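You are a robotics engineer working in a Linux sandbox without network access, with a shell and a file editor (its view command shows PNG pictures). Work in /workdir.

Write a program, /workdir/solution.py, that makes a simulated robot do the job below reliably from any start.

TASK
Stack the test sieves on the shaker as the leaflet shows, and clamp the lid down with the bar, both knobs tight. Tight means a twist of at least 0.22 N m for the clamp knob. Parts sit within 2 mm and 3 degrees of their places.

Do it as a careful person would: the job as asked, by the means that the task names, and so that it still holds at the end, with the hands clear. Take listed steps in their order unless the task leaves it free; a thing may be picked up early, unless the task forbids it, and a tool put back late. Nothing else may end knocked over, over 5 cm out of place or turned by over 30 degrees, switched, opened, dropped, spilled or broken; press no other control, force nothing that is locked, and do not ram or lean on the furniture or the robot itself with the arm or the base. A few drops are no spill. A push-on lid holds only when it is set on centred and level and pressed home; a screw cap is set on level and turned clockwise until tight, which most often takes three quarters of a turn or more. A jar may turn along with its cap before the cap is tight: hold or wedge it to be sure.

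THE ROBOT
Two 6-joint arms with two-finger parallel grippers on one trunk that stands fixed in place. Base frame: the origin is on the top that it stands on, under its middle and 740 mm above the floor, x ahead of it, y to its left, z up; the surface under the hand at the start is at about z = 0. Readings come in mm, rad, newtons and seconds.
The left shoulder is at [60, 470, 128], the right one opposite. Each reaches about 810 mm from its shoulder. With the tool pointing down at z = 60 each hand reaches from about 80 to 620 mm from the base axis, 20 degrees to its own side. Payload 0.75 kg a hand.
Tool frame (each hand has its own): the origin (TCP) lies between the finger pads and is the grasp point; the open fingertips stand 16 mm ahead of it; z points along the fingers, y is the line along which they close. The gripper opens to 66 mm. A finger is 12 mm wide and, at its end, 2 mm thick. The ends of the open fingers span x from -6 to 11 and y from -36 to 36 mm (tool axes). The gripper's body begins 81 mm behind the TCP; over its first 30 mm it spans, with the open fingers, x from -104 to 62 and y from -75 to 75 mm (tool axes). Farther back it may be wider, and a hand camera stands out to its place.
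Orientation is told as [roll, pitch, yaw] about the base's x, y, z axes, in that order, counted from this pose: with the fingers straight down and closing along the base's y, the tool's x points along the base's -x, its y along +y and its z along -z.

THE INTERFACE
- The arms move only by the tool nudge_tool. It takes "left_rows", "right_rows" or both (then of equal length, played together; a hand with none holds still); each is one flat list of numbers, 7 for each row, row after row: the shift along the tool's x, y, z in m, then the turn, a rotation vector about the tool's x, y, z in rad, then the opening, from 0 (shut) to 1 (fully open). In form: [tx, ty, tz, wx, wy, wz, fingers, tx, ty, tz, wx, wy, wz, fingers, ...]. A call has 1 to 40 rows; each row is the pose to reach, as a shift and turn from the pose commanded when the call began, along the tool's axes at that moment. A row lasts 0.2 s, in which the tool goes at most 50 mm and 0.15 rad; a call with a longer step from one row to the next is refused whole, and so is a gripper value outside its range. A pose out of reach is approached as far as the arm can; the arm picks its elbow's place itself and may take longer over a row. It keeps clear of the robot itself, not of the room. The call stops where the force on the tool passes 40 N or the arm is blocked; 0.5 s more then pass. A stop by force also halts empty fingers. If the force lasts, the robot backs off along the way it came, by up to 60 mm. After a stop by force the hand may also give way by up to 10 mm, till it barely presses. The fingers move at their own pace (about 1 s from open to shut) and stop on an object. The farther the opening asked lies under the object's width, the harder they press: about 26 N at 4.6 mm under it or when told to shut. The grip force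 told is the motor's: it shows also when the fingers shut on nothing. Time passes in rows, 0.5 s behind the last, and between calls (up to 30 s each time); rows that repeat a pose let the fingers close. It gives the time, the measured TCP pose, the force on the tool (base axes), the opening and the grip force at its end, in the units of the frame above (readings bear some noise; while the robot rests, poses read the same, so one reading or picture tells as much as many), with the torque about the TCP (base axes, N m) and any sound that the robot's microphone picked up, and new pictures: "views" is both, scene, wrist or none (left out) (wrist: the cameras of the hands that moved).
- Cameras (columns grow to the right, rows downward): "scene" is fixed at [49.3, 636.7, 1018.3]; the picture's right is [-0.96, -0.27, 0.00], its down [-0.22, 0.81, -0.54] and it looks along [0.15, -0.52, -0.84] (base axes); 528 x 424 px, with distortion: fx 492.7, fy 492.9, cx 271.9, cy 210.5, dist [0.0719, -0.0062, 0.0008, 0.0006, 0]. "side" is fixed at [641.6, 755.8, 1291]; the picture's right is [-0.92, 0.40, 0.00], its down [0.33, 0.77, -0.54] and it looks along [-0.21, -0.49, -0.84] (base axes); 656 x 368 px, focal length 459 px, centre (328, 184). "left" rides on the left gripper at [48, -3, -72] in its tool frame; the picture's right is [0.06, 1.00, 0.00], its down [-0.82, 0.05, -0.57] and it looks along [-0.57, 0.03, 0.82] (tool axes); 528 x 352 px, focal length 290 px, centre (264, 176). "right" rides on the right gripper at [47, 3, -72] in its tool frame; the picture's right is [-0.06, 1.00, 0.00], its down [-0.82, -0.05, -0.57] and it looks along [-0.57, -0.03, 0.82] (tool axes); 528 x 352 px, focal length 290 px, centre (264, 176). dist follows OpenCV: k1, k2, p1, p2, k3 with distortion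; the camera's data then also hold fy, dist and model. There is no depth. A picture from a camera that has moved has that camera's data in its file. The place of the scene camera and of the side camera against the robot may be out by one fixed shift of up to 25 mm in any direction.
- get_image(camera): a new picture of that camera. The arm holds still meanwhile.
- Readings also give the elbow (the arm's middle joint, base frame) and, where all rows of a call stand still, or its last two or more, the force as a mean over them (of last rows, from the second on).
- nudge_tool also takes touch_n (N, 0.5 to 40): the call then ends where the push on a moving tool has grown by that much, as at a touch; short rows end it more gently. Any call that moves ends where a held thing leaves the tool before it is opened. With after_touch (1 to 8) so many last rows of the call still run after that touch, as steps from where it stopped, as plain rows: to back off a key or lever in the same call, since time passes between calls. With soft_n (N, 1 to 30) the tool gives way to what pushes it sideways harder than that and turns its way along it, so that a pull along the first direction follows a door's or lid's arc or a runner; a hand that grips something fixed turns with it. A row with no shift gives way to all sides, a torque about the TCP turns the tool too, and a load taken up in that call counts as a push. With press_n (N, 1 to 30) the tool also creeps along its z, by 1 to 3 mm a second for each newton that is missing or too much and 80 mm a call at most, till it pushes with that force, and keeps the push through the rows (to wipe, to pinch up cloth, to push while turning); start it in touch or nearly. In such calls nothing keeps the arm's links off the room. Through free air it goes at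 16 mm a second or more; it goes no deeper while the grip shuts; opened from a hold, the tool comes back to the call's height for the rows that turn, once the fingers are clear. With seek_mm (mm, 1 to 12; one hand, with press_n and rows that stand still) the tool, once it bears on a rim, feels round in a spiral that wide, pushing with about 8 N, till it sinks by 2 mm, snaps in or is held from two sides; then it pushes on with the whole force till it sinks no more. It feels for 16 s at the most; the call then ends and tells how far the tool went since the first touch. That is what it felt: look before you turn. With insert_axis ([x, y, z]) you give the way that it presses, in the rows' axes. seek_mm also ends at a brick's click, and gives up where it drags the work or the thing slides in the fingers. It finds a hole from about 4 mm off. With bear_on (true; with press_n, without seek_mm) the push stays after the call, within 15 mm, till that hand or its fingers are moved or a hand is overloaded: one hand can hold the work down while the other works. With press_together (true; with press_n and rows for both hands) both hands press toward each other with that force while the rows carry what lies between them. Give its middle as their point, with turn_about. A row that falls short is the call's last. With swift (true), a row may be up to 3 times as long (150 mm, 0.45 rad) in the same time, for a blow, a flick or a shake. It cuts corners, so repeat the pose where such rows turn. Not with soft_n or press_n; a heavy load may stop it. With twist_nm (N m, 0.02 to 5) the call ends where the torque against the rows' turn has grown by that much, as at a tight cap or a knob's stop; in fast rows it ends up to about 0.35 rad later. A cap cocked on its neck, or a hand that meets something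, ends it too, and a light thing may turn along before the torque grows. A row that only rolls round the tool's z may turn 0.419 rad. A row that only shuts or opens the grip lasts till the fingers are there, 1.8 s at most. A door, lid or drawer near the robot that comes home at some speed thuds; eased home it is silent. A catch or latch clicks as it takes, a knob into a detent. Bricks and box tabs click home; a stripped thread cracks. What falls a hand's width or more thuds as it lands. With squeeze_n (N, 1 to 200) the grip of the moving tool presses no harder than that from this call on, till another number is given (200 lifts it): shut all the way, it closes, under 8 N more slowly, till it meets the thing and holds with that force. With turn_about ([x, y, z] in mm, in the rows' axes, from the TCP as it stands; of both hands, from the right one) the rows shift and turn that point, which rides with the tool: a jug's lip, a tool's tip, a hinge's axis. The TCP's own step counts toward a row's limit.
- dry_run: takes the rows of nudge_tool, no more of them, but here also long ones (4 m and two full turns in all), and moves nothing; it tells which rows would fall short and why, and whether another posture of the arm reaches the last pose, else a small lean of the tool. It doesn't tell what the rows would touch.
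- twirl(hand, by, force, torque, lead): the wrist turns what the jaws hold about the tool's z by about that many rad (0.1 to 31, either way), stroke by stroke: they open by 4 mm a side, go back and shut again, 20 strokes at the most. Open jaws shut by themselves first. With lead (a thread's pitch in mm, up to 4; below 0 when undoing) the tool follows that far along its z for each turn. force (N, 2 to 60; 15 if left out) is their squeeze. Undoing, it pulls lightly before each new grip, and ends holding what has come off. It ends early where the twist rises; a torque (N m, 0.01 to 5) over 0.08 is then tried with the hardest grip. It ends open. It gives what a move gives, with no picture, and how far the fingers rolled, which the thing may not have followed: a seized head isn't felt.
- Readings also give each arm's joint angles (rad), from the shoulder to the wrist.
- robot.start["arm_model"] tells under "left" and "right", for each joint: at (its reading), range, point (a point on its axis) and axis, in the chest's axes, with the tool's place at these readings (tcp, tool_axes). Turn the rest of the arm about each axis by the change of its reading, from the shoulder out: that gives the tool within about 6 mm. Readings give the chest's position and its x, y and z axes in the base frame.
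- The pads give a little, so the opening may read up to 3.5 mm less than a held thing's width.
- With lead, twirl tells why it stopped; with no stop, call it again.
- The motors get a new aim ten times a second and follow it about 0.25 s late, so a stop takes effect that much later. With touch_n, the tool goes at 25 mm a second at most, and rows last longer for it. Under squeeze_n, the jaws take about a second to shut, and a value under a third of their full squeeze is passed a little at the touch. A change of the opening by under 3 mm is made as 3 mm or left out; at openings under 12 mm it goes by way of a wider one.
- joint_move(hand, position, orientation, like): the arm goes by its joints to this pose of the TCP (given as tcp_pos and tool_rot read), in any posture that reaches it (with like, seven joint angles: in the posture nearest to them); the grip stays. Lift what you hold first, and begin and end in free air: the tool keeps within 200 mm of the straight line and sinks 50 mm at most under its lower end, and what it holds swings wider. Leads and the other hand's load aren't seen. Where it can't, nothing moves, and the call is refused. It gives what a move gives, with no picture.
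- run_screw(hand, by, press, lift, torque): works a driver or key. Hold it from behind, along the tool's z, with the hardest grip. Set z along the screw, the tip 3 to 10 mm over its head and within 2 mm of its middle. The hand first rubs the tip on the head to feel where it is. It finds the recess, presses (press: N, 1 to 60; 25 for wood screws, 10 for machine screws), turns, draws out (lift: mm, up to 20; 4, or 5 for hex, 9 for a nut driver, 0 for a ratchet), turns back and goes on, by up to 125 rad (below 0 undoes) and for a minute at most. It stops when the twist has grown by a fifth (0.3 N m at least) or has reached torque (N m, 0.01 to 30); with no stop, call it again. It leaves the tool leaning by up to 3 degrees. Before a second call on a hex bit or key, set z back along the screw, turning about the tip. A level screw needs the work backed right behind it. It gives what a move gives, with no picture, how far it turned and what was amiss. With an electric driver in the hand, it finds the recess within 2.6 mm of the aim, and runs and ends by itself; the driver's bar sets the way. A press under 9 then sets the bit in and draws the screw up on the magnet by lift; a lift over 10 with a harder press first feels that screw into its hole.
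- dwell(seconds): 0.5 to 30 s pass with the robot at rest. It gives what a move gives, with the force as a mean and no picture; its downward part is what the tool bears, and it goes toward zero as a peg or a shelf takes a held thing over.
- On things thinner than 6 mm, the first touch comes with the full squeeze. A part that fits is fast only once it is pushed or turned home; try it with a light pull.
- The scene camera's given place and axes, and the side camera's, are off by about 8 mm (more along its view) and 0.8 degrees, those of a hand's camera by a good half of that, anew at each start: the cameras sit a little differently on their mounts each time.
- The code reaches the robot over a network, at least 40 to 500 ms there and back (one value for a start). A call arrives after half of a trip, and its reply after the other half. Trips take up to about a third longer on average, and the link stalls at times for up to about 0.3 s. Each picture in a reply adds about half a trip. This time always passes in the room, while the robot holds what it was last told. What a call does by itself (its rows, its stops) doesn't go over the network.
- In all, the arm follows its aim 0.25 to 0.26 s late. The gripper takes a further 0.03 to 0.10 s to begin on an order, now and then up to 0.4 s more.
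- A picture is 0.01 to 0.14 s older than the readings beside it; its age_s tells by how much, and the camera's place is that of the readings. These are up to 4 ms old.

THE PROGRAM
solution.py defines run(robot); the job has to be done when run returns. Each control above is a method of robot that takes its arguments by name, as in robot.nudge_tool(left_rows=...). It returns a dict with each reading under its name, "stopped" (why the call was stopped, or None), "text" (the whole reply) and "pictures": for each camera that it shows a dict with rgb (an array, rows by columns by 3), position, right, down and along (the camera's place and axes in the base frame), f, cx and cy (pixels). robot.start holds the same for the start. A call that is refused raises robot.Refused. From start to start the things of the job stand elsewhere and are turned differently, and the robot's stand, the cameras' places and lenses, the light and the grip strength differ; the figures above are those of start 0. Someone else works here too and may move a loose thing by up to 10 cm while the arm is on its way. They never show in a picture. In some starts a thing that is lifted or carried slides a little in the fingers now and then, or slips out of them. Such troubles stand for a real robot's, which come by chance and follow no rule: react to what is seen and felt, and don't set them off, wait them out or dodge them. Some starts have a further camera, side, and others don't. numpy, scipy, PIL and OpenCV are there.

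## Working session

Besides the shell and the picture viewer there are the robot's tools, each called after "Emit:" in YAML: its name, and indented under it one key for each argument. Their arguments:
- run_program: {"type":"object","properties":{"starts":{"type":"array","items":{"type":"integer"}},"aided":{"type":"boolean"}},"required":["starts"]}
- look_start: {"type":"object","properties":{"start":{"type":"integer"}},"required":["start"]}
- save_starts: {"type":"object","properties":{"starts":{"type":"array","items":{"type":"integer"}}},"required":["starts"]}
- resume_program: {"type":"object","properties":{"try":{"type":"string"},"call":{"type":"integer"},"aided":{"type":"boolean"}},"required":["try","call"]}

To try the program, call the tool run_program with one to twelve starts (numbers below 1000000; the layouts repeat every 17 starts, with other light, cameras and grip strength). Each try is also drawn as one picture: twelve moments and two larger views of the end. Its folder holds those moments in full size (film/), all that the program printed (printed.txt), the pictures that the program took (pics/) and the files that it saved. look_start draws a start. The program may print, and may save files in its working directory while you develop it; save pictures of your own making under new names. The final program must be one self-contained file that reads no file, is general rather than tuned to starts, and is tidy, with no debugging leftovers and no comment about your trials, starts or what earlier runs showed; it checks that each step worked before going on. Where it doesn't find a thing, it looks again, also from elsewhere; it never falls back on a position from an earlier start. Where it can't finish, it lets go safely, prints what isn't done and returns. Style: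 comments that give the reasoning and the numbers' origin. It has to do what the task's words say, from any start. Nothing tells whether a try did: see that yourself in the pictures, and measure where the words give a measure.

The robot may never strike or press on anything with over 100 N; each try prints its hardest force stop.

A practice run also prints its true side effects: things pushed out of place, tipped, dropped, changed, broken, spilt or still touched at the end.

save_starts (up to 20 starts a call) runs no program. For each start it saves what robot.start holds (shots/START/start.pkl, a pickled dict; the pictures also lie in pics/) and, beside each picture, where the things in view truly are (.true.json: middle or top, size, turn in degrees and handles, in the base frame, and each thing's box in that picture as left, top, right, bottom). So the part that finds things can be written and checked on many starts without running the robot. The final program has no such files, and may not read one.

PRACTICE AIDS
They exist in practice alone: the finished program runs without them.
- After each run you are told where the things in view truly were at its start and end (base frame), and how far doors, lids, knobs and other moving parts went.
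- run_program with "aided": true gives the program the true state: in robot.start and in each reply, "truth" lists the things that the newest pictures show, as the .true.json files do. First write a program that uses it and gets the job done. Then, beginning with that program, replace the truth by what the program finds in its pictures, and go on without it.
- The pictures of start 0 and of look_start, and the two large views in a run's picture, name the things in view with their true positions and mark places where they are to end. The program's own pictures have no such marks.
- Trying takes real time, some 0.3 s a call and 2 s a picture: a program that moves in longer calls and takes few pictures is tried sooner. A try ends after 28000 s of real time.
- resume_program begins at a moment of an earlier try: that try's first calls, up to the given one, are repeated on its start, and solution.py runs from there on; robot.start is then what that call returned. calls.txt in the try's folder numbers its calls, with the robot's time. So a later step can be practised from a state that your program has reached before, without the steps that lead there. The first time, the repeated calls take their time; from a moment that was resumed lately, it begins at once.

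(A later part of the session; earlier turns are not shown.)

View /workdir/tmp/a.png

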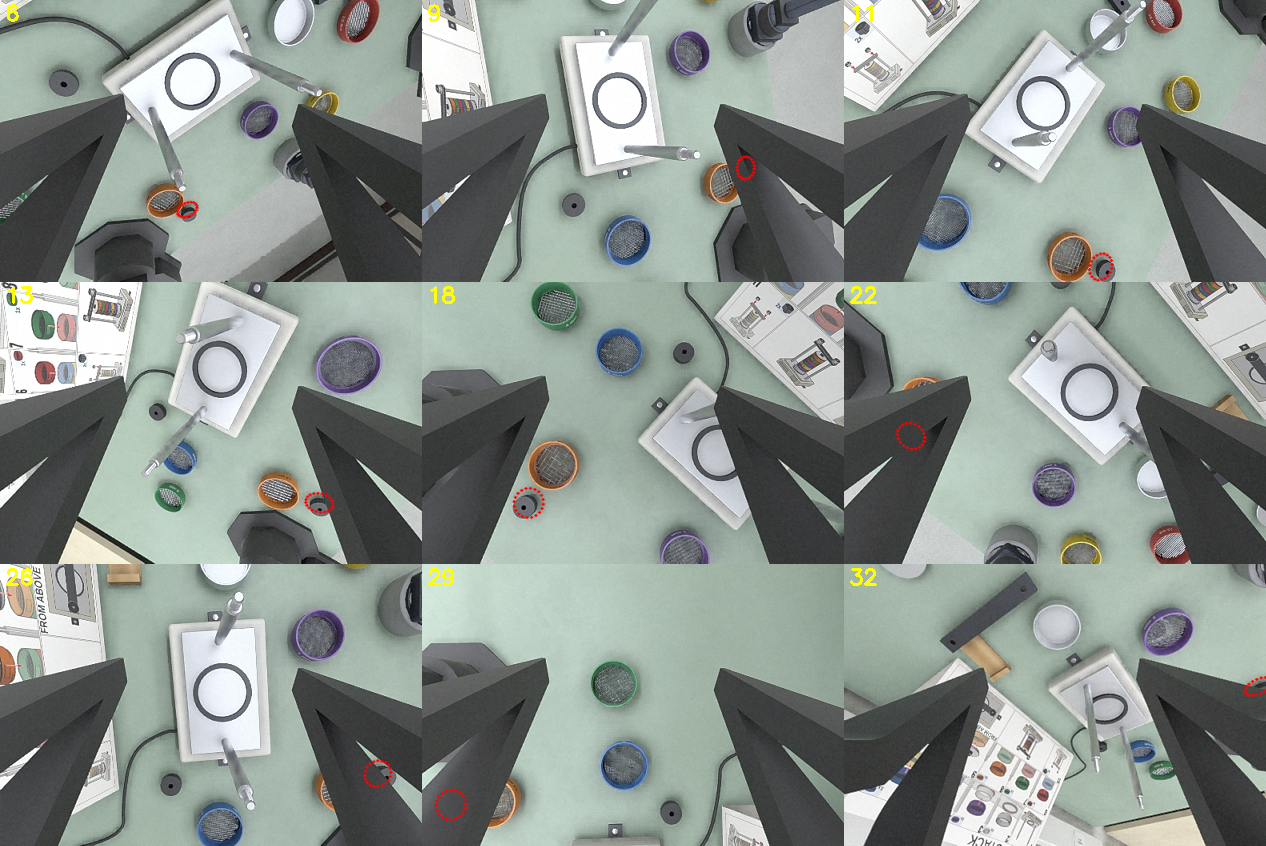

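```bash
cd /workdir && ls && wc -l src/* && cat src/h_hand.py
```

```text
build.py
dev
mont.py
pics
runs
shots
solution.py
src
start0
tmp
   96 src/a_geom.py
  250 src/b_arm.py
  223 src/c_view.py
  171 src/d_shaker.py
  160 src/e_room.py
  374 src/f_parts.py
  231 src/g_cell.py
  267 src/h_hand.py
  146 src/i_job.py
 1918 total


# ---------------------------------------------------------------- picking up and setting down

HOVER = 65.0  # above a grasp: the camera shows the part and its neighbours
CLEAR = 12.0  # between the fingertips, or a held part, and what they are about to go down to
# How unsure a held part's pose is, as shifts and turns about the pads in tool axes: the pads
# fix y and the turn about x; the rest changes much only if the part slides.
HELD_FAST = np.array([0.6, 0.5, 1.0, 0.008, 0.015, 0.02])
HELD_SLID = np.array([5.0, 0.5, 6.0, 0.01, 0.2, 0.03])
STACK_LOW = 100.0
RELAY_WORTH = 0.65  # so an easy way with a stop on the bench beats only a direct one with under 2 mm to spare
STACK_PITCH = Dish.height - Dish.engagement


def comfort(arm, hands, solids, part, lifts):
    """How well the arm can take each of the hand poses and rise from it by the lifts; under 0 where it can't.

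    The measure is mm of room; 0.01 rad to the end of a joint's range counts as one.
    """
    q = arm.angles_for(Pose(hands.p[..., None, :] + np.outer(lifts, UP), hands.R[..., None, :, :]))
    room = arm_clearance(arm, q, solids, part.opening) - 3
    # A wrist near straight would whirl about at each small correction.
    joints = 100 * np.minimum(arm.chain.slack(q) - 0.035, np.nan_to_num(q[..., 4]) / 3 - 0.08)
    for posture in arm.shunned:
        joints[np.abs(q - posture).max(-1) < 0.25] = -10
    return (np.minimum(np.minimum(room, joints), 10) + 0.01 * np.minimum(room, joints)).min(-1)


def hover_over(part):
    """How far over its grasp the hand waits for a look; up on the stack there is no reach to spare for that."""
    return HOVER if part.pose.p[2] < STACK_LOW else 25.0


class Handler(Cell):
    """Moves single parts, and checks each move by eye."""

    def beside(self, arm, part, pose):
        """The solids that a hand holding the part at this pose could meet: not what the part itself lies on."""
        level = pose.p[2] + (part.engagement if pose.p[2] > Dish.height else 0) + 3
        return [solid for solid in self.solids(arm, but=[part]) if solid.top > level] + [layer(-20)]

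    def prospects(self, arm, part, pose, lift):
        """For each of the part's grasps, the best comfort in which the arm can hold it at that pose, and at what turn."""
        hands = pose @ yawed(part.turns[:, None]) @ part.grasps()
        scores = comfort(arm, hands, self.beside(arm, part, pose), part, (0, lift))
        return scores.max(0), part.turns[scores.argmax(0)]

    def plan(self, part, goal):
        """The next move that brings a part toward its goal: the arm, its grasp in the part's frame, and where to.

        Where no arm reaches both places well with one grasp, the part is set down on the bench in between, once or twice.
        """
        grasps = part.grasps()
        # Any tilt but the part's best costs comfort, the more if it lowers the camera toward the part's own level.
        tilt = np.resize(TILTS, len(grasps.p))
        cost = 0.2 * np.abs(tilt - part.best_tilt) + 0.1 * np.maximum(-tilt, 0)

        def rated(first, second):
            """The worth of a move, by arm and grasp, from the comfort at its two ends; 0 if it can't be made."""
            least = np.minimum(first, second)
            return np.where(least > 0, least + 14 - cost, 0)

        taking, turns = zip(*(self.prospects(arm, part, part.pose, hover_over(part)) for arm in self.arms))
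        setting = np.array([self.prospects(arm, part, goal, part.engagement + CLEAR + 10)[0] for arm in self.arms])
        scores, target = rated(taking, setting), goal
        best = scores.max()  #DBG
        spots = self.free_spots(part) if scores.max() < 24 * RELAY_WORTH else []
        if spots:
            between = np.array([[self.prospects(arm, part, spot, HOVER)[0] for arm in self.arms] for spot in spots])
            onward = rated(between, setting).max((1, 2))
            onward = np.maximum(onward, RELAY_WORTH * np.minimum(rated(between[:, None], between).max((2, 3)), onward).max(1))
            first = rated(taking, between)
            worth = RELAY_WORTH * np.minimum(first.max((1, 2)), onward)
            if worth.max() > scores.max():
                chosen = (worth + 0.01 * first.max((1, 2))).argmax()
                scores, target = first[chosen], spots[chosen]
        if scores.max() <= 0:
            raise Failure("neither arm can bring the %s to its place" % part.name)
        side, index = np.unravel_index(scores.argmax(), scores.shape)
        say('PLAN', part.name, best, scores.max(), self.arms[side].name, 'tilt', tilt[index], 'to', target.p)  #DBG
        return self.arms[side], yawed(turns[side][index]) @ grasps[index], target

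    def free_spots(self, part):
        """Poses on bare bench with room round them: those nearest to both arms, and some close before each arm."""
        spots = flat_grid((0, 0), 400, 25, 0).reshape(-1, 3)
        yaws = np.radians(np.arange(0, 180, 30)) if part is self.bar else np.zeros(1)
        poses = Pose(np.repeat(spots, len(yaws), 0), turn(2, np.tile(yaws, len(spots))))
        under = poses(part.footprint())
        bare = self.map.bare[map_index(under[..., 0]), map_index(under[..., 1])].min(1) > 0.5
        poses = poses[bare & (gaps(under + 5 * UP, self.solids(self.arms[0], but=[part])).min(1) > 25)]
        shared = np.argsort(np.max([np.linalg.norm(poses.p - arm.shoulder, axis=1) for arm in self.arms], 0))
        own = [np.argsort(np.linalg.norm(poses.p - arm.pose_at(HOME).p * [1, 0.7, 0], axis=1)) for arm in self.arms]
        return [poses[index] for index in {*shared[:60 * len(yaws)], *np.ravel([each[:8 * len(yaws)] for each in own])}]

    def pick(self, arm, part, grasp):
        """Take hold of a part and lift it, unless it no longer lies where it did."""
        self.take_turn(arm)
        arm.grip(part.opening)
        hover = hover_over(part)
        self.travel(arm, arm.angles_for((part.pose @ grasp).shifted(hover * UP)))
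        over_top = part.height - (grasp.p[2] - 16) + CLEAR
        for lift, shift in ((min(over_top, hover), 20), (0, 8)):
            before = part.pose
            if part not in self.notice(arm.look()):
                part.lose(before.p)
            say('  pick', part.name, part.pose and tw(part.pose.minus(before)), part.pose and part.pose.p)  #DBG
            if not part.pose or np.linalg.norm((part.pose.p - before.p)[:2]) > shift:
                raise Setback("the %s is not where it was" % part.name)
            hand = part.pose @ grasp.shifted(lift * UP)
            arm.settle(hand, within=1.0, tries=3)
            say('   at', tw(arm.pose.minus(hand)))  #DBG
        lying, hand = part.pose, arm.pose
        arm.grip(0)
        say('   width', arm.width, arm.reply[arm.name + '_grasp_force'])  #DBG
        if not arm.grips(part):
            arm.grip(part.opening)
            arm.slide(hand.shifted(hover * UP))
            part.lose(lying.p, askew=True)
            raise Setback("the fingers missed the %s" % part.name)
        if part is not self.bar and not part.askew:  # the bar may leave its rest behind
            self.map.bare[gaps(self.map.grid, part.solids()) < 15] = 1
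        arm.held, arm.hold, part.pose = part, part.pinched(hand.inverse() @ lying), None
        arm.slide(arm.pose.shifted(min(45, hover) * UP))
        self.check_hold(arm)

    def check_hold(self, arm):
        """Measure how the held part sits in the fingers."""
        part, view = arm.held, arm.look()
        guess = arm.pose @ arm.hold
        lever = np.eye(6)
        lever[:3, 3:] = np.cross(guess.p - arm.pose(PAD_MIDDLE[None])[0], np.eye(3))
        lever = lever @ np.kron(np.eye(2), arm.pose.R)
        fit = part.fit(view, guess, lever @ np.diag(HELD_FAST ** 2) @ lever.T, 2.5)
        # It may have slid along the pads or swung between them: try that from several starts.
        starts = [guess.moved(lever @ [x, 0, z, 0, swing, 0])
                  for x, z, swing in zip(*combinations((-4, 0, 4), (0, 6), (-0.15, 0, 0.15)))]
        slid = part.fit(view, guess, lever @ np.diag(HELD_SLID ** 2) @ lever.T, 5, starts)
        scores = fit.score, slid.score  #DBG
        if slid.score > 1.2 * fit.score + 2:
            fit = slid
        say('  hold', 'SLID' * (fit is slid), np.round(scores), 'w', arm.width, tw(np.linalg.solve(lever, fit.pose.minus(guess))), 'share', fit.share)  #DBG
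        note('fit', part=part.name, pose=(fit.pose.p, fit.pose.R), cam=(view.camera.p, view.camera.R), arm=arm.name, guess=(guess.p, guess.R), kind='hold')  #DBG
        if fit.share < 0.45:
            raise Setback("it isn't clear how the %s sits in the fingers" % part.name)
        arm.hold = arm.pose.inverse() @ fit.pose

    def best_turn(self, arm, goal):
        """The goal of the held part, turned as suits the arm best, and the comfort of that."""
        part = arm.held
        hands = goal @ yawed(part.turns) @ arm.hold.inverse()
        scores = comfort(arm, hands, self.beside(arm, part, goal), part, (0, part.engagement + CLEAR + 10))
        return goal @ yawed(part.turns[scores.argmax()]), scores.max()

    def bring(self, arm, goal):
        """Carry the held part to just over a goal.  Returns the goal as turned for the arm."""
        place, score = self.best_turn(arm, goal)
        say('  bring', score, arm.angles_for(place @ arm.hold.inverse()))  #DBG
        if score < -2:
            raise Setback("the %s can't be set down as it is held" % arm.held.name)
        self.travel(arm, arm.angles_for(place.shifted((arm.held.engagement + CLEAR) * UP) @ arm.hold.inverse()))
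        return place

    def lower(self, arm, place):
        """Line the held part up just clear of its place and let it down.  Returns by how many mm it stays too high."""
        hand = place @ arm.hold.inverse()
        arm.settle(hand.shifted((arm.held.engagement + 4) * UP), within=0.5)
        over = arm.pose.minus(hand)  #DBG
        # Aimed a little too deep, the soft joints let a taper draw the hand to the middle.
        arm.slide(hand.shifted(-1.5 * UP), pace=3, learn=False)
        say('   over', over[:3], 'down', tw(arm.pose.minus(hand)))  #DBG
        return arm.pose.p[2] - hand.p[2]

    def fit_on(self, arm, place):
        """Lower the held part until it goes into or over what it belongs on, feeling about if it lands on an edge."""
        part = arm.held
        for aside in np.vstack([np.zeros((2, 3)), circle(1.5, 0, 4)[0]]):
            self.check_hold(arm)
            if self.lower(arm, place.shifted(aside)) < 0.75 * part.engagement:
                return
            arm.slide(arm.pose.shifted(CLEAR * UP), pace=4)
        raise Setback("the %s doesn't go on" % part.name)

    def set_on_stud(self, arm, place):
        """Stand the held knob on a stud's tip.  Over 2 mm off, it leans away when the grip eases; then try again."""
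        knob, aside = arm.held, np.zeros(3)
        for _ in range(5):
            self.check_hold(arm)
            self.lower(arm, place.shifted(aside))
            arm.grip(knob.thickness + 5)
            view = arm.look()
            fit = knob.fit_askew(view, place, 0.08)
            top = (fit.pose(knob.height * UP[None])[0] - place.p) * [1, 1, 0]
            say('   eased', tw(fit.pose.minus(place)), 'top', top, 'share', fit.share)  #DBG
            note('fit', part=knob.name, pose=(fit.pose.p, fit.pose.R), cam=(view.camera.p, view.camera.R), arm=arm.name, guess=(place.p, place.R), kind='eased')  #DBG
            if fit.share > 0.45 and np.linalg.norm(top) < 2.2:
                return
            arm.grip(0)
            arm.hold = knob.pinched(arm.pose.inverse() @ fit.pose)
            arm.slide(arm.pose.shifted(CLEAR * UP), pace=4)
            aside = 0.5 * aside - 1.5 * unit(top)
        raise Setback("the knob doesn't stand on its stud")

    def release(self, arm):
        """Open the fingers and raise them clear."""
        part, part.pose = arm.held, arm.pose @ arm.hold
        arm.grip(part.opening)
        arm.held = None
        # A stretched arm may not get all the way up.
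        any(not arm.slide(arm.pose.shifted(lift * UP), pace=6) for lift in (42, 32, 24))

    def inspect(self, arm, part, place):
        """Look at a part that was just let go.  True if it sits in its place; else it is noted where it is."""
        view = arm.look()
        fit = part.fit_askew(view, place, 0.08)
        seated = part.fit(view, place, [1, 1, 0.7, 0.01, 0.01, part.spread[5]], 2.5)
        say('  inspect', part.name, tw(fit.pose.minus(place)), 'share', fit.share, 'scores', fit.score, seated.score)  #DBG
        if seated.score > 0.9 * fit.score:
            fit = seated
        note('fit', part=part.name, pose=(fit.pose.p, fit.pose.R), cam=(view.camera.p, view.camera.R), arm=arm.name, guess=(place.p, place.R), kind='inspect')  #DBG
        off = fit.pose.p - place.p
        good = fit.share > 0.45 and np.hypot(*off[:2]) < 3 and abs(off[2]) < part.seated_within and fit.pose.lean() < 3
        part.pose, part.askew = (place if good else fit.pose), not good
        if fit.share <= 0.45:
            part.lose(place.p)
        return good

    def put_aside(self, arm):
        """Set the held part down on the nearest bare bench, gently even if it hangs otherwise than thought."""
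        part = arm.held
        spot = max(self.free_spots(part), default=None,
                   key=lambda spot: min(self.best_turn(arm, spot)[1], 5) - np.linalg.norm(spot.p - arm.pose.p) / 200)
        if spot is None:
            raise Failure("there is no room to put the %s down" % part.name)
        self.lower(arm, self.bring(arm, spot.shifted(3 * UP)))
        self.release(arm)
        part.lose(spot.p, askew=True)

    def mount(self, part, goal):
        """Bring a part to its goal, wherever it gets to on the way."""
        for arm in self.arms:
            arm.shunned = []
        for _ in range(10):
            try:
                for arm in self.arms:
                    if arm.held:
                        self.put_aside(arm)
                if not part.pose:
                    self.search(part)
                arm, grasp, target = self.plan(part, goal)
                self.pick(arm, part, grasp)
                place = self.bring(arm, target)
                if target is not goal:
                    self.check_hold(arm)
                    self.lower(arm, place)
                elif part in self.knobs:
                    self.set_on_stud(arm, place)
                else:
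                    self.fit_on(arm, place)
                self.release(arm)
                if self.inspect(arm, part, place) and target is goal:
                    part.placed = True
                    return
            except Setback as setback:
                print("%s; trying again" % setback)
                say('SETBACK', setback)  #DBG
        raise Failure("the %s could not be put in its place" % part.name)
```

```bash
cd /workdir && cat src/i_job.py && cat dev/e8.py
```

```text
# ---------------------------------------------------------------- the job

BAR_TOP = POST_SHOULDER + Bar.height
THREAD = 2 * np.pi * (STUD_TOP - BAR_TOP) / 1.25  # rad from the stud's tip down to the bar, at M8's pitch
STROKE_STEP = 0.125  # rad a row
RUNNING_GRIP, RUNNING_TWIST = 10.0, 0.12  # N and N m: so light a grip slips before it can harm the thread
# N m.  The task asks for 0.22; the reading holds up to 0.08 of the wrist's own friction and 0.03 of noise.
# Round the flutes the pads begin to slip at 0.3 to 0.6, so the aim isn't always met.
TWIST_AIM, TWIST_LEAST = 0.42, 0.33


class Job(Handler):
    def stroke(self, knob):
        """The arm, and its joint angles along the longest clockwise turn that it can give a knob on its post.

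        At the end of its reach the hand has to lean, and swings round the post as on a crank.
        """
        turns = np.arange(2 * np.pi, -2 * np.pi, -STROKE_STEP)
        choices = []
        for arm in self.arms:
            for tilt, grasp in zip(TILTS, knob.grasps()):
                hands = knob.pose @ yawed(turns) @ grasp
                q = arm.angles_for(hands)
                able = comfort(arm, hands, self.beside(arm, knob, knob.pose), knob, (0, 25)) > 0
                able &= np.abs(np.nan_to_num(q[:, 5])) < 2.7
                runs = np.split(np.arange(len(turns)), np.flatnonzero(~able | np.roll(~able, 1)))
                longest = max(runs, key=len)
                choices.append((len(longest) / (1 + abs(tilt) / 15), arm, q[longest]))
        _, arm, path = max(choices, key=lambda choice: choice[0])
        say('STROKE', arm.name, len(path), 'tilt', arm.pose_at(path[0]).lean(), path[0], path[-1])  #DBG
        if len(path) < 5:
            raise Failure("neither arm can turn the knob")
        return arm, path

    def regrip(self, arm, knob, path, squeeze):
        """Open, go back to the stroke's beginning, and take hold of the knob again."""
        arm.grip(knob.opening)
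        back = path[:np.abs(path - arm.q).sum(1).argmin()][::-1]
        if len(back):
            arm.follow(back)
        arm.settle(arm.pose_at(path[0]), within=0.8, tries=2)
        arm.grip(0, squeeze_n=squeeze)
        if not arm.grips(knob):
            knob.lose(knob.pose.p, askew=True)
            raise Setback("the knob has left its stud")

    def tighten(self, arm, path):
        """Turn the held knob in short steps until the wrist bears the twist aimed at.  Returns the most it bore."""
        steps = np.vstack([np.linspace(a, b, 3, endpoint=False) for a, b in zip(path, path[1:])])
        twists = [0.0]
        for q in steps[1:40]:
            arm.follow([q], rest=1, learn=False)
            torque = self.robot.dwell(seconds=0.5)[arm.name + "_ft_torque"]
            # Only the part about the hand's own axis comes from a joint with little friction.
            twists.append(-np.dot(torque, arm.told_pose(arm.reply).R[:, 2]))
            held = np.convolve(twists, [0.5, 0.5], "valid").max()
            if held > TWIST_AIM or (len(twists) > 12 and held < RUNNING_TWIST):
                break
        say('   twists', np.round(twists, 2))  #DBG
        return held

    def screw_down(self, knob):
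        """Run a knob down its stud and tighten it."""
        # The pads are long enough to stay at the height where the knob will end.
        knob.pose = Pose([*knob.pose.p[:2], BAR_TOP])
        arm, path = self.stroke(knob)
        self.take_turn(arm)
        arm.grip(knob.opening)
        middle = arm.pose_at(path[len(path) // 2])
        self.travel(arm, arm.angles_for(middle.shifted(25 * UP)))
        arm.settle(middle.shifted(24 * UP), within=1.5, tries=2)
        arm.slide(middle, pace=5)
        twist, turned = 0.0, 0.0
        try:
            while twist < TWIST_LEAST and turned < 2 * THREAD:
                self.regrip(arm, knob, path, RUNNING_GRIP)
                stopped = arm.follow(path[1:], learn=False, twist_nm=RUNNING_TWIST)
                turned += STROKE_STEP * len(path)
                say('   stroke', turned, stopped and stopped[:20], arm.width, (arm.pose.p - middle.p), arm.reply[arm.name + '_ft_torque'][2])  #DBG
                if stopped or turned > THREAD + 8:
                    self.regrip(arm, knob, path, 200)
                    twist = self.tighten(arm, path)
        finally:
            arm.grip(knob.opening, squeeze_n=200)
            arm.slide(arm.pose.shifted(25 * UP), pace=6)
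        knob.placed = self.inspect(arm, knob, knob.pose)
        if not knob.placed:
            raise Setback("the knob isn't down on the bar")
        if twist < TWIST_LEAST:
            raise Setback("the knob isn't tight yet")

    def clamp(self, post):
        """Bring a knob to a post and screw it tight; set it on anew if it falls off or doesn't take the thread."""
        # The knob that is on this post already, or else the loose one that lies most to its side.
        knob = max(self.knobs, key=lambda knob: post * knob.pose.p[1] * (1e3 if knob.placed else 1) if knob.pose else 0)
        for _ in range(4):
            try:
                if not knob.placed:
                    self.mount(knob, Pose([0, post, STUD_TOP]))
                    checkpoint(self, 'knob on')  #DBG
                return self.screw_down(knob)
            except Setback as setback:
                print("%s; trying again" % setback)
                say('SETBACK', setback)  #DBG
        raise Failure("a knob could not be screwed tight")

    def steps(self):
        """The job as the leaflet gives it: what to do, and how."""
        yield "find the parts", self.survey
        for index, part in enumerate(self.dishes + [self.lid]):
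            yield "set the %s on" % part.name, partial(self.mount, part, Pose([0, 0, PLATE_Z + index * STACK_PITCH]))
        yield "lay the bar over the lid", partial(self.mount, self.bar, Pose([0, 0, POST_SHOULDER]))
        yield "screw the left knob tight", partial(self.clamp, POST_Y)
        yield "screw the right knob tight", partial(self.clamp, -POST_Y)
        # Pulling the bar's other end down may have eased it.
        yield "check the left knob again", partial(self.clamp, POST_Y)

    def withdraw(self):
        """Put down what is still held, and take both hands away."""
        for arm in sorted(self.arms, key=lambda arm: -np.abs(arm.q - HOME)[:5].max()):
            try:
                if arm.held:
                    self.put_aside(arm)
                self.park(arm)
            except Failure as failure:
                print(failure)


def run(robot):
    job = Job(robot)
    JOB.append(job)  #DBG
    to_do = list(job.steps())
    try:
        while to_do:
            to_do[0][1]()
            checkpoint(job, to_do[0][0].replace('find the parts', 'survey'))  #DBG
            to_do.pop(0)
    except Failure as failure:
        checkpoint(job, 'failure')  #DBG
        print("Stopped: %s.  Not done: %s." % (failure, "; ".join(what for what, _ in to_do)))
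    else:
        print("The sieves are stacked and the lid is clamped.")
    finally:
        job.withdraw()
def kt():
    o = SPY.log[-1][2]
    return [(t['centre'], t['tilt'], t['yaw']) for t in o.get('truth') or [] if t['name'] == 'clamp knob' and t['centre'][2] > 200]
def run(robot):
    job = restore('/workdir/runs/021_start0/ckpt_312.z'); JOB.append(job)
    for a in job.arms: a.read(robot.start); a.shunned = []
    knob = job.knobs[0] if job.knobs[0].pose.p[1] > job.knobs[1].pose.p[1] else job.knobs[1]
    goal = Pose([0, 78, 228]); arm = job.arms[0]
    sc, turns = job.prospects(arm, knob, knob.pose, 65)
    job.pick(arm, knob, yawed(turns[0]) @ knob.grasps()[0])
    place = job.bring(arm, goal); job.check_hold(arm)
    hand = place @ arm.hold.inverse()
    if arm.angles_for(hand)[5] < 0: place = place @ yawed(2.5); hand = place @ arm.hold.inverse(); arm.swing(arm.angles_for(hand.shifted(10 * UP)))
    checkpoint(job, 'over'); note('place', p=place.p, R=place.R)
    def rep(tag, look=True):
        f = np.array(robot.dwell(seconds=0.5)[arm.name + '_force'])
        if look: arm.look()
        say(tag, arm.pose.p - hand.p, 'F', f.round(0), 'w', arm.width, kt() if look else '')
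    for off, ang in (((0, 0), 0), ((1.5, 0), 0.3), ((0, 1.5), 0.6), ((0, -2.8), 1.2), ((-2.8, 0), 1.2), ((2.8, 0), 1.2)):
        h = hand.shifted([*off, 0]); say('---', off, ang)
        arm.settle(h.shifted(6 * UP), within=0.4); rep('over')
        arm.slide(h.shifted(-3 * UP), pace=3, learn=False); rep(' down')
        if ang:
            d = np.r_[np.zeros(5), -ang]; q = arm.q
            arm.send(np.array([arm.aim + d * t for t in np.linspace(0.1, 1, 10)] + [arm.aim + d] * 2)); rep(' turned')
        at = arm.pose
        arm.slide(at.shifted(7 * UP), pace=3, learn=False); rep(' pulled')
        if arm.pose.p[2] - at.p[2] < 4.5:
            arm.slide(at, pace=3, learn=False)
        if ang:
            arm.send(np.array([arm.aim - d * t for t in np.linspace(0.1, 1.1, 11)] + [arm.aim - 1.1 * d] * 2)); rep(' back')
        arm.slide(arm.pose.shifted(7 * UP), pace=3, learn=False); job.check_hold(arm); hand = place @ arm.hold.inverse()
```

```bash
cd /workdir && cat src/a_geom.py src/b_arm.py
```

```text
from functools import cached_property, partial
from itertools import islice

import cv2
import numpy as np
from scipy.optimize import least_squares
from scipy.sparse.csgraph import dijkstra
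from scipy.spatial.transform import Rotation

# ---------------------------------------------------------------- poses

UP = np.array([0.0, 0.0, 1.0])
FINGERS_DOWN = np.diag([-1.0, 1.0, -1.0])  # the tool's axes at roll = pitch = yaw = 0


class Failure(Exception):
    """A step did not work; the text says which."""


class Setback(Failure):
    """A failure after which it is worth beginning the step anew."""


def turn(axis, angle):
    """Rotation matrices about x (0), y (1) or z (2), for one angle or an array of them."""
    angle = np.asarray(angle, float)
    i, j = (axis + 1) % 3, (axis + 2) % 3
    m = np.zeros(angle.shape + (3, 3))
    m[..., axis, axis] = 1.0
    m[..., i, i] = m[..., j, j] = np.cos(angle)
    m[..., j, i] = np.sin(angle)
    m[..., i, j] = -np.sin(angle)
    return m


def from_rotvec(w):
    return Rotation.from_rotvec(w).as_matrix()


def to_rotvec(m):
    return Rotation.from_matrix(m).as_rotvec()


def unit(v):
    return v / (np.linalg.norm(v, axis=-1, keepdims=True) + 1e-12)


class Pose:
    """A place p (mm) and axes R (columns), or an array of such."""

    def __init__(self, p=(0, 0, 0), R=np.eye(3)):
        p, R = np.asarray(p, float), np.asarray(R, float)
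        shape = np.broadcast_shapes(p.shape[:-1], R.shape[:-2])
        self.p, self.R = np.broadcast_to(p, shape + (3,)), np.broadcast_to(R, shape + (3, 3))

    def __matmul__(self, other):
        return Pose(self.p + np.einsum("...ij,...j->...i", self.R, other.p), self.R @ other.R)

    def __getitem__(self, index):
        return Pose(self.p[index], self.R[index])

    def __call__(self, points):
        """Points (n, 3) of this frame, in the outer one."""
        return self.p[..., None, :] + points @ np.swapaxes(self.R, -1, -2)

    def inverse(self):
        back = np.swapaxes(self.R, -1, -2)
        return Pose(-np.einsum("...ij,...j->...i", back, self.p), back)

    def shifted(self, by):
        return Pose(self.p + by, self.R)

    def moved(self, twist):
        """Shifted by twist[:3] and turned in place by twist[3:], both in outer axes."""
        return Pose(self.p + twist[:3], from_rotvec(twist[3:]) @ self.R)

    def minus(self, other):
        """The twist that takes other to this pose."""
        return np.concatenate([self.p - other.p, to_rotvec(self.R @ np.swapaxes(other.R, -1, -2))], -1)

    def lean(self):
        """Degrees between its z and the vertical."""
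        return np.degrees(np.arccos(min(1.0, abs(self.R[2, 2]))))

    def yaw(self):
        return np.arctan2(self.R[1, 0], self.R[0, 0])


def yawed(angle):
    return Pose(R=turn(2, angle))


def hand_axes(yaw, pitch=0.0, roll=0.0):
    """Axes of a hand that points down; a negative pitch swings the fingers the way its camera looks."""
    return turn(2, yaw) @ turn(1, pitch) @ turn(0, roll) @ FINGERS_DOWN


# ---------------------------------------------------------------- the arms

FULL_OPENING = 66.0
JOINTS = [0, 1, 3, 4, 5, 6]  # the third of the seven told angles is always 0
WAIST_LIMIT, ELBOW_LIMIT = 1.33, 2.58  # beyond these the controller holds the arm off the robot's body
HOME = np.array([0.0, -0.335, 1.585, 0.0, 1.9, 0.0])  # straight ahead of its shoulder, the TCP 326 mm up
# Half of each joint's dead band, measured by stepping it to and fro (degrees).
DEAD_BAND = np.radians([0.14, 0.9, 0.35, 0.08, 0.12, 0.08])
DROOP = np.radians([0, -0.6, 0, 0, 0, 0])  # the shoulder hangs this far under its aim
ROW_MM, ROW_RAD = 30.0, 0.11  # top pace: leaves room under a row's limits for the dead-band jumps

# An arm's calibration: joint zeros (6), the hand camera's error (6), the base's pose in the
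# shaker's frame (6), and the give of shoulder, elbow and wrist per metre of overhang (3).
ZERO, MOUNT, BASE, GIVE = slice(0, 6), slice(6, 12), slice(12, 18), slice(18, 21)
# Spread of each before any picture, after the robot's description.  The waist's zero is the
# same thing as a turn of the base, and the base's x, y and yaw are wholly open.
CALIBRATION_SPREAD = np.array([1e-4, 0.015, 0.015, 0.08, 0.03, 0.08, 4, 4, 4, 0.007, 0.007, 0.007,
                               300, 300, 1.5, 0.003, 0.003, 0.5, 0.01, 0.01, 0.01])


class Chain:
    """Nominal kinematics of one arm, sized from robot.start["arm_model"]."""

    def __init__(self, start, name):
        model = start["arm_model"][name]
        points, axes = np.array(model["point"]), np.array(model["axis"])
        self.sign = np.sign(axes[0, 2])  # the left arm's waist and roll joints count the other way
        self.shoulder = points[1] + start["chest position"]
        self.upper = np.linalg.norm(points[3] - points[1])
        self.fore = np.linalg.norm(points[5] - points[3])
        self.hand = np.linalg.norm(model["tcp"] - points[5])
        reach = points[3] - points[1]
        waist = self.sign * model["at"][0]
        # The upper arm is cranked: at a reading of 0 it already leans forward by this much.
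        self.crank = np.arctan2(reach[0] * np.cos(waist) + reach[1] * np.sin(waist), reach[2]) - model["at"][1]
        self.low, self.high = np.array(model["range"])[JOINTS].T
        self.high[[0, 2]] = WAIST_LIMIT, ELBOW_LIMIT

    def links(self, q):
        """Elbow, wrist and tool pose for joint angles (..., 6)."""
        s = self.sign
        R = turn(2, s * q[..., 0]) @ turn(1, q[..., 1] + self.crank)
        elbow = self.shoulder + self.upper * R[..., 2]
        R = R @ turn(1, q[..., 2] - self.crank)
        wrist = elbow + self.fore * R[..., 2]
        R = R @ turn(2, s * q[..., 3]) @ turn(1, q[..., 4])
        return elbow, wrist, Pose(wrist + self.hand * R[..., 2], R @ turn(2, s * q[..., 5]))

    def forward(self, q):
        return self.links(q)[2]

    def inverse(self, pose):
        """Elbow-up joint angles for a pose or an array of them; NaN where it is too far."""
        s = self.sign
        w = pose.p - self.hand * pose.R[..., 2] - self.shoulder
        waist, out = np.arctan2(w[..., 1], w[..., 0]), np.hypot(w[..., 0], w[..., 1])
        cos = (out ** 2 + w[..., 2] ** 2 - self.upper ** 2 - self.fore ** 2) / (2 * self.upper * self.fore)
        bend = np.arccos(np.where(np.abs(cos) < 1, cos, np.nan))
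        lean = np.arctan2(out, w[..., 2]) - np.arctan2(self.fore * np.sin(bend), self.upper + self.fore * np.cos(bend))
        m = np.swapaxes(turn(2, waist) @ turn(1, lean + bend), -1, -2) @ pose.R
        return np.stack([s * waist, lean - self.crank, bend + self.crank, s * np.arctan2(m[..., 1, 2], m[..., 0, 2]),
                         np.arccos(np.clip(m[..., 2, 2], -1, 1)), s * np.arctan2(m[..., 2, 1], -m[..., 2, 0])], -1)

    def jacobian(self, q):
        return self.forward(q + 1e-5 * np.eye(6)).minus(self.forward(q)).T / 1e-5

    def slack(self, q):
        """How far (rad) the nearest joint is from its end, a straight elbow counting as one."""
        ends = np.minimum(q - self.low, self.high - q).min(-1)
        return np.nan_to_num(np.minimum(ends, (q[..., 2] - self.crank) / 3), nan=-1.0)


class Arm:
    """One arm: where it truly is, given its calibration, and how to get it somewhere exactly.

    Joint angles q are always the motors'; poses are true ones, in the shaker's frame.
    """

    def __init__(self, robot, name):
        self.robot, self.name = robot, name
        self.chain = Chain(robot.start, name)
        self.calibration = np.zeros(21)
        self.sightings = []  # pictures of the shaker that the calibration rests on
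        self.bench_colour = BENCH_GREEN  # as this hand's camera shows it
        self.read(robot.start)
        self.mount = self.told_pose(robot.start).inverse() @ told_camera(robot.start["pictures"][name])
        self.opening = FULL_OPENING
        self.aim = self.q.copy()  # the joint angles that stand commanded
        self.droop = DROOP.copy()  # aim minus reading, friction apart
        self.band = DEAD_BAND.copy()
        self.shunned = []  # postures that it lately failed to get to, or to work from
        self.held, self.hold = None, None  # the Part in the fingers, and its pose in the tool's frame

    # -- where it is

    def told_pose(self, reply):
        return Pose(reply[self.name + "_tcp_pos"], hand_axes(*reply[self.name + "_tool_rot"][::-1]))

    def read(self, reply):
        """Take the joint angles from a reply; the told TCP pose has noise of its own and halves theirs."""
        q = np.array(reply[self.name + "_joint angles"])[JOINTS]
        weight = np.array([5.0] * 3 + [1300.0] * 3)  # 0.2 mm and 0.75 mrad of noise
        system = np.vstack([self.chain.jacobian(q) * weight[:, None], 1400 * np.eye(6)])
        gap = self.told_pose(reply).minus(self.chain.forward(q)) * weight
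        self.q = q + np.linalg.lstsq(system, np.r_[gap, np.zeros(6)], rcond=None)[0]
        self.width = reply[self.name + "_width"]
        self.reply = reply

    def joint_error(self, q, calibration):
        """True minus read joint angles."""
        pitch = np.cumsum(q[..., [1, 2, 4]], -1) + [self.chain.crank, 0, 0]
        overhang = np.cumsum((np.sin(pitch) * [0.3, 0.3, 0.12])[..., ::-1], -1)[..., ::-1]
        error = np.zeros(q.shape) + calibration[ZERO]
        error[..., [1, 2, 4]] += calibration[GIVE] * overhang
        return error

    def base(self, calibration=None):
        return Pose().moved((self.calibration if calibration is None else calibration)[BASE])

    def pose_at(self, q, calibration=None):
        calibration = self.calibration if calibration is None else calibration
        return self.base(calibration) @ self.chain.forward(q + self.joint_error(q, calibration))

    def camera_in_hand(self, calibration=None):
        return self.mount.moved((self.calibration if calibration is None else calibration)[MOUNT])

    def angles_for(self, pose):
        true = self.chain.inverse(self.base().inverse() @ pose)
        return true - self.joint_error(true - self.calibration[ZERO], self.calibration)

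    @property
    def pose(self):
        return self.pose_at(self.q)

    @property
    def shoulder(self):
        return self.base()(self.chain.shoulder[None])[0]

    # -- moving

    def send(self, aims, **options):
        """Command the joint aims one after the other.  Returns why they were cut short, or None."""
        aims = np.vstack([self.aim, aims])
        poses = self.chain.forward(aims)
        steps = poses[1:].minus(poses[:-1])
        # A row may go 50 mm and 0.15 rad: split what is longer.
        pieces = 1 + np.maximum(np.linalg.norm(steps[:, :3], axis=1) / 42, np.linalg.norm(steps[:, 3:], axis=1) / 0.135)
        aims = np.vstack([np.linspace(a, b, int(n) + 1)[1:] for a, b, n in zip(aims, aims[1:], pieces)])
        while len(aims):
            poses = self.chain.forward(self.aim).inverse() @ self.chain.forward(aims)
            turns = Rotation.from_matrix(poses.R)
            # A call's turns must stay under half a circle, or they would run the other way round.
            count = min(40, int(np.argmax(np.r_[turns.magnitude() > 2.8, True])))
            rows = np.c_[poses.p / 1000, turns.as_rotvec(), np.full(len(aims), self.opening / FULL_OPENING)]
            try:
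                reply = self.robot.nudge_tool(**{self.name + "_rows": rows[:count].ravel().tolist()}, **options)
            except self.robot.Refused as refusal:
                return "refused: %s" % refusal
            self.read(reply)
            self.aim, aims = aims[count - 1], aims[count:]
            trouble = reply["stopped"] or next((reply[key] for key in reply if "out of reach" in key), None)
            if trouble:  # after a stop, the controller aims at about where the arm is
                self.aim, self.droop = self.q.copy(), DROOP.copy()
            if self.held and not self.opening and ("left the tool" in str(trouble) or not self.grips(self.held)):
                part, self.held = self.held, None
                part.lose((self.pose @ self.hold).p, askew=True)
                raise Setback("the %s slipped out of the fingers" % part.name)
            if trouble:
                return trouble
        return None

    def grips(self, part):
        """Whether the shut fingers stand as far apart as the part is thick, give or take what the pads yield."""
        return max(0.7, part.thickness - 6) < self.width < part.thickness + 4

    def follow(self, path, rest=2, learn=True, **options):
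        """Run through the joint angles of path, each joint aimed one dead band ahead of its motion.

        With learn, the way is through free air, so that what is missed at its end is droop or friction.
        """
        aims, last, way = [], self.q, np.zeros(6)
        for q in path:
            way = np.clip(way + (q - last) / np.radians(0.2), -1, 1)
            aims.append(q + self.droop + way * self.band)
            last = q
        # Left aimed ahead, a joint would creep on for seconds; aimed at the middle of its band, it stands.
        trouble = self.send(np.array(aims + [aims[-1]] * rest + [last + self.droop]), **options)
        if learn and not trouble:
            miss = np.clip(last - self.q, -0.02, 0.02)
            self.droop = np.clip(self.droop + 0.4 * miss, DROOP - 0.04, DROOP + 0.04)
            self.band = np.clip(self.band + 0.15 * miss * way * (np.abs(way) == 1), 0.5 * DEAD_BAND, 1.6 * DEAD_BAND)
        return trouble

    def eased(self, angles_along, pace):
        """Joint angles, one set a row, along a curve over 0..1: gentle at both ends, at most pace mm a row."""
        poses = self.chain.forward(angles_along(np.linspace(0, 1, 13)))
        steps = poses[1:].minus(poses[:-1])
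        rows = 12 * max(np.linalg.norm(steps[:, :3], axis=1).max() / pace,
                        np.linalg.norm(steps[:, 3:], axis=1).max() / ROW_RAD)
        speed = np.ones(int(np.ceil(rows)) + 2)
        speed[0] = speed[-1] = 0.35
        speed[1] = speed[-2] = 0.7
        return angles_along(np.cumsum(speed) / speed.sum())

    def swing(self, q, pace=ROW_MM):
        """Go to the joint angles q, all joints in step."""
        first = self.q
        return self.follow(self.eased(lambda t: first + t[:, None] * (q - first), pace))

    def slide(self, pose, pace=10.0, **options):
        """Go to the pose in a straight line."""
        first = self.pose
        twist = pose.minus(first)

        def along(t):
            q = self.angles_for(Pose(first.p + t[:, None] * twist[:3], from_rotvec(t[:, None] * twist[3:]) @ first.R))
            # A stretched arm may start just outside what the model reaches: go by the joints there.
            return np.where(np.isnan(q), self.q + t[:, None] * (self.angles_for(pose) - self.q), q)

        if self.chain.slack(self.angles_for(pose)) <= 0:
            return "out of reach"
        return self.follow(self.eased(along, pace), **options)

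    def settle(self, pose, within=0.5, tries=6, pace=10.0):
        """Slide to the pose and correct until it is met.  True if it is.

        Height gets three times the tolerance: it is the coarsest axis, and contact ends a descent anyway.
        """
        for _ in range(tries):
            if self.slide(pose, pace):
                return False
            miss = self.pose.minus(pose)
            if max(np.hypot(*miss[:2]), abs(miss[2]) / 3, 50 * np.linalg.norm(miss[3:])) < within:
                return True
        return False

    def grip(self, opening, **options):
        """Set the fingers' opening (mm); a row that does only that lasts until they are there."""
        self.opening = opening
        return self.send(np.array([self.aim] * 3), **options)

    def look(self):
        return View(self, self.robot.get_image(camera=self.name)["pictures"][self.name])


def told_camera(picture):
    axes = np.array([picture["right"], picture["down"], picture["along"]]).T
    return Pose(picture["position"], Rotation.from_matrix(axes).as_matrix())
```

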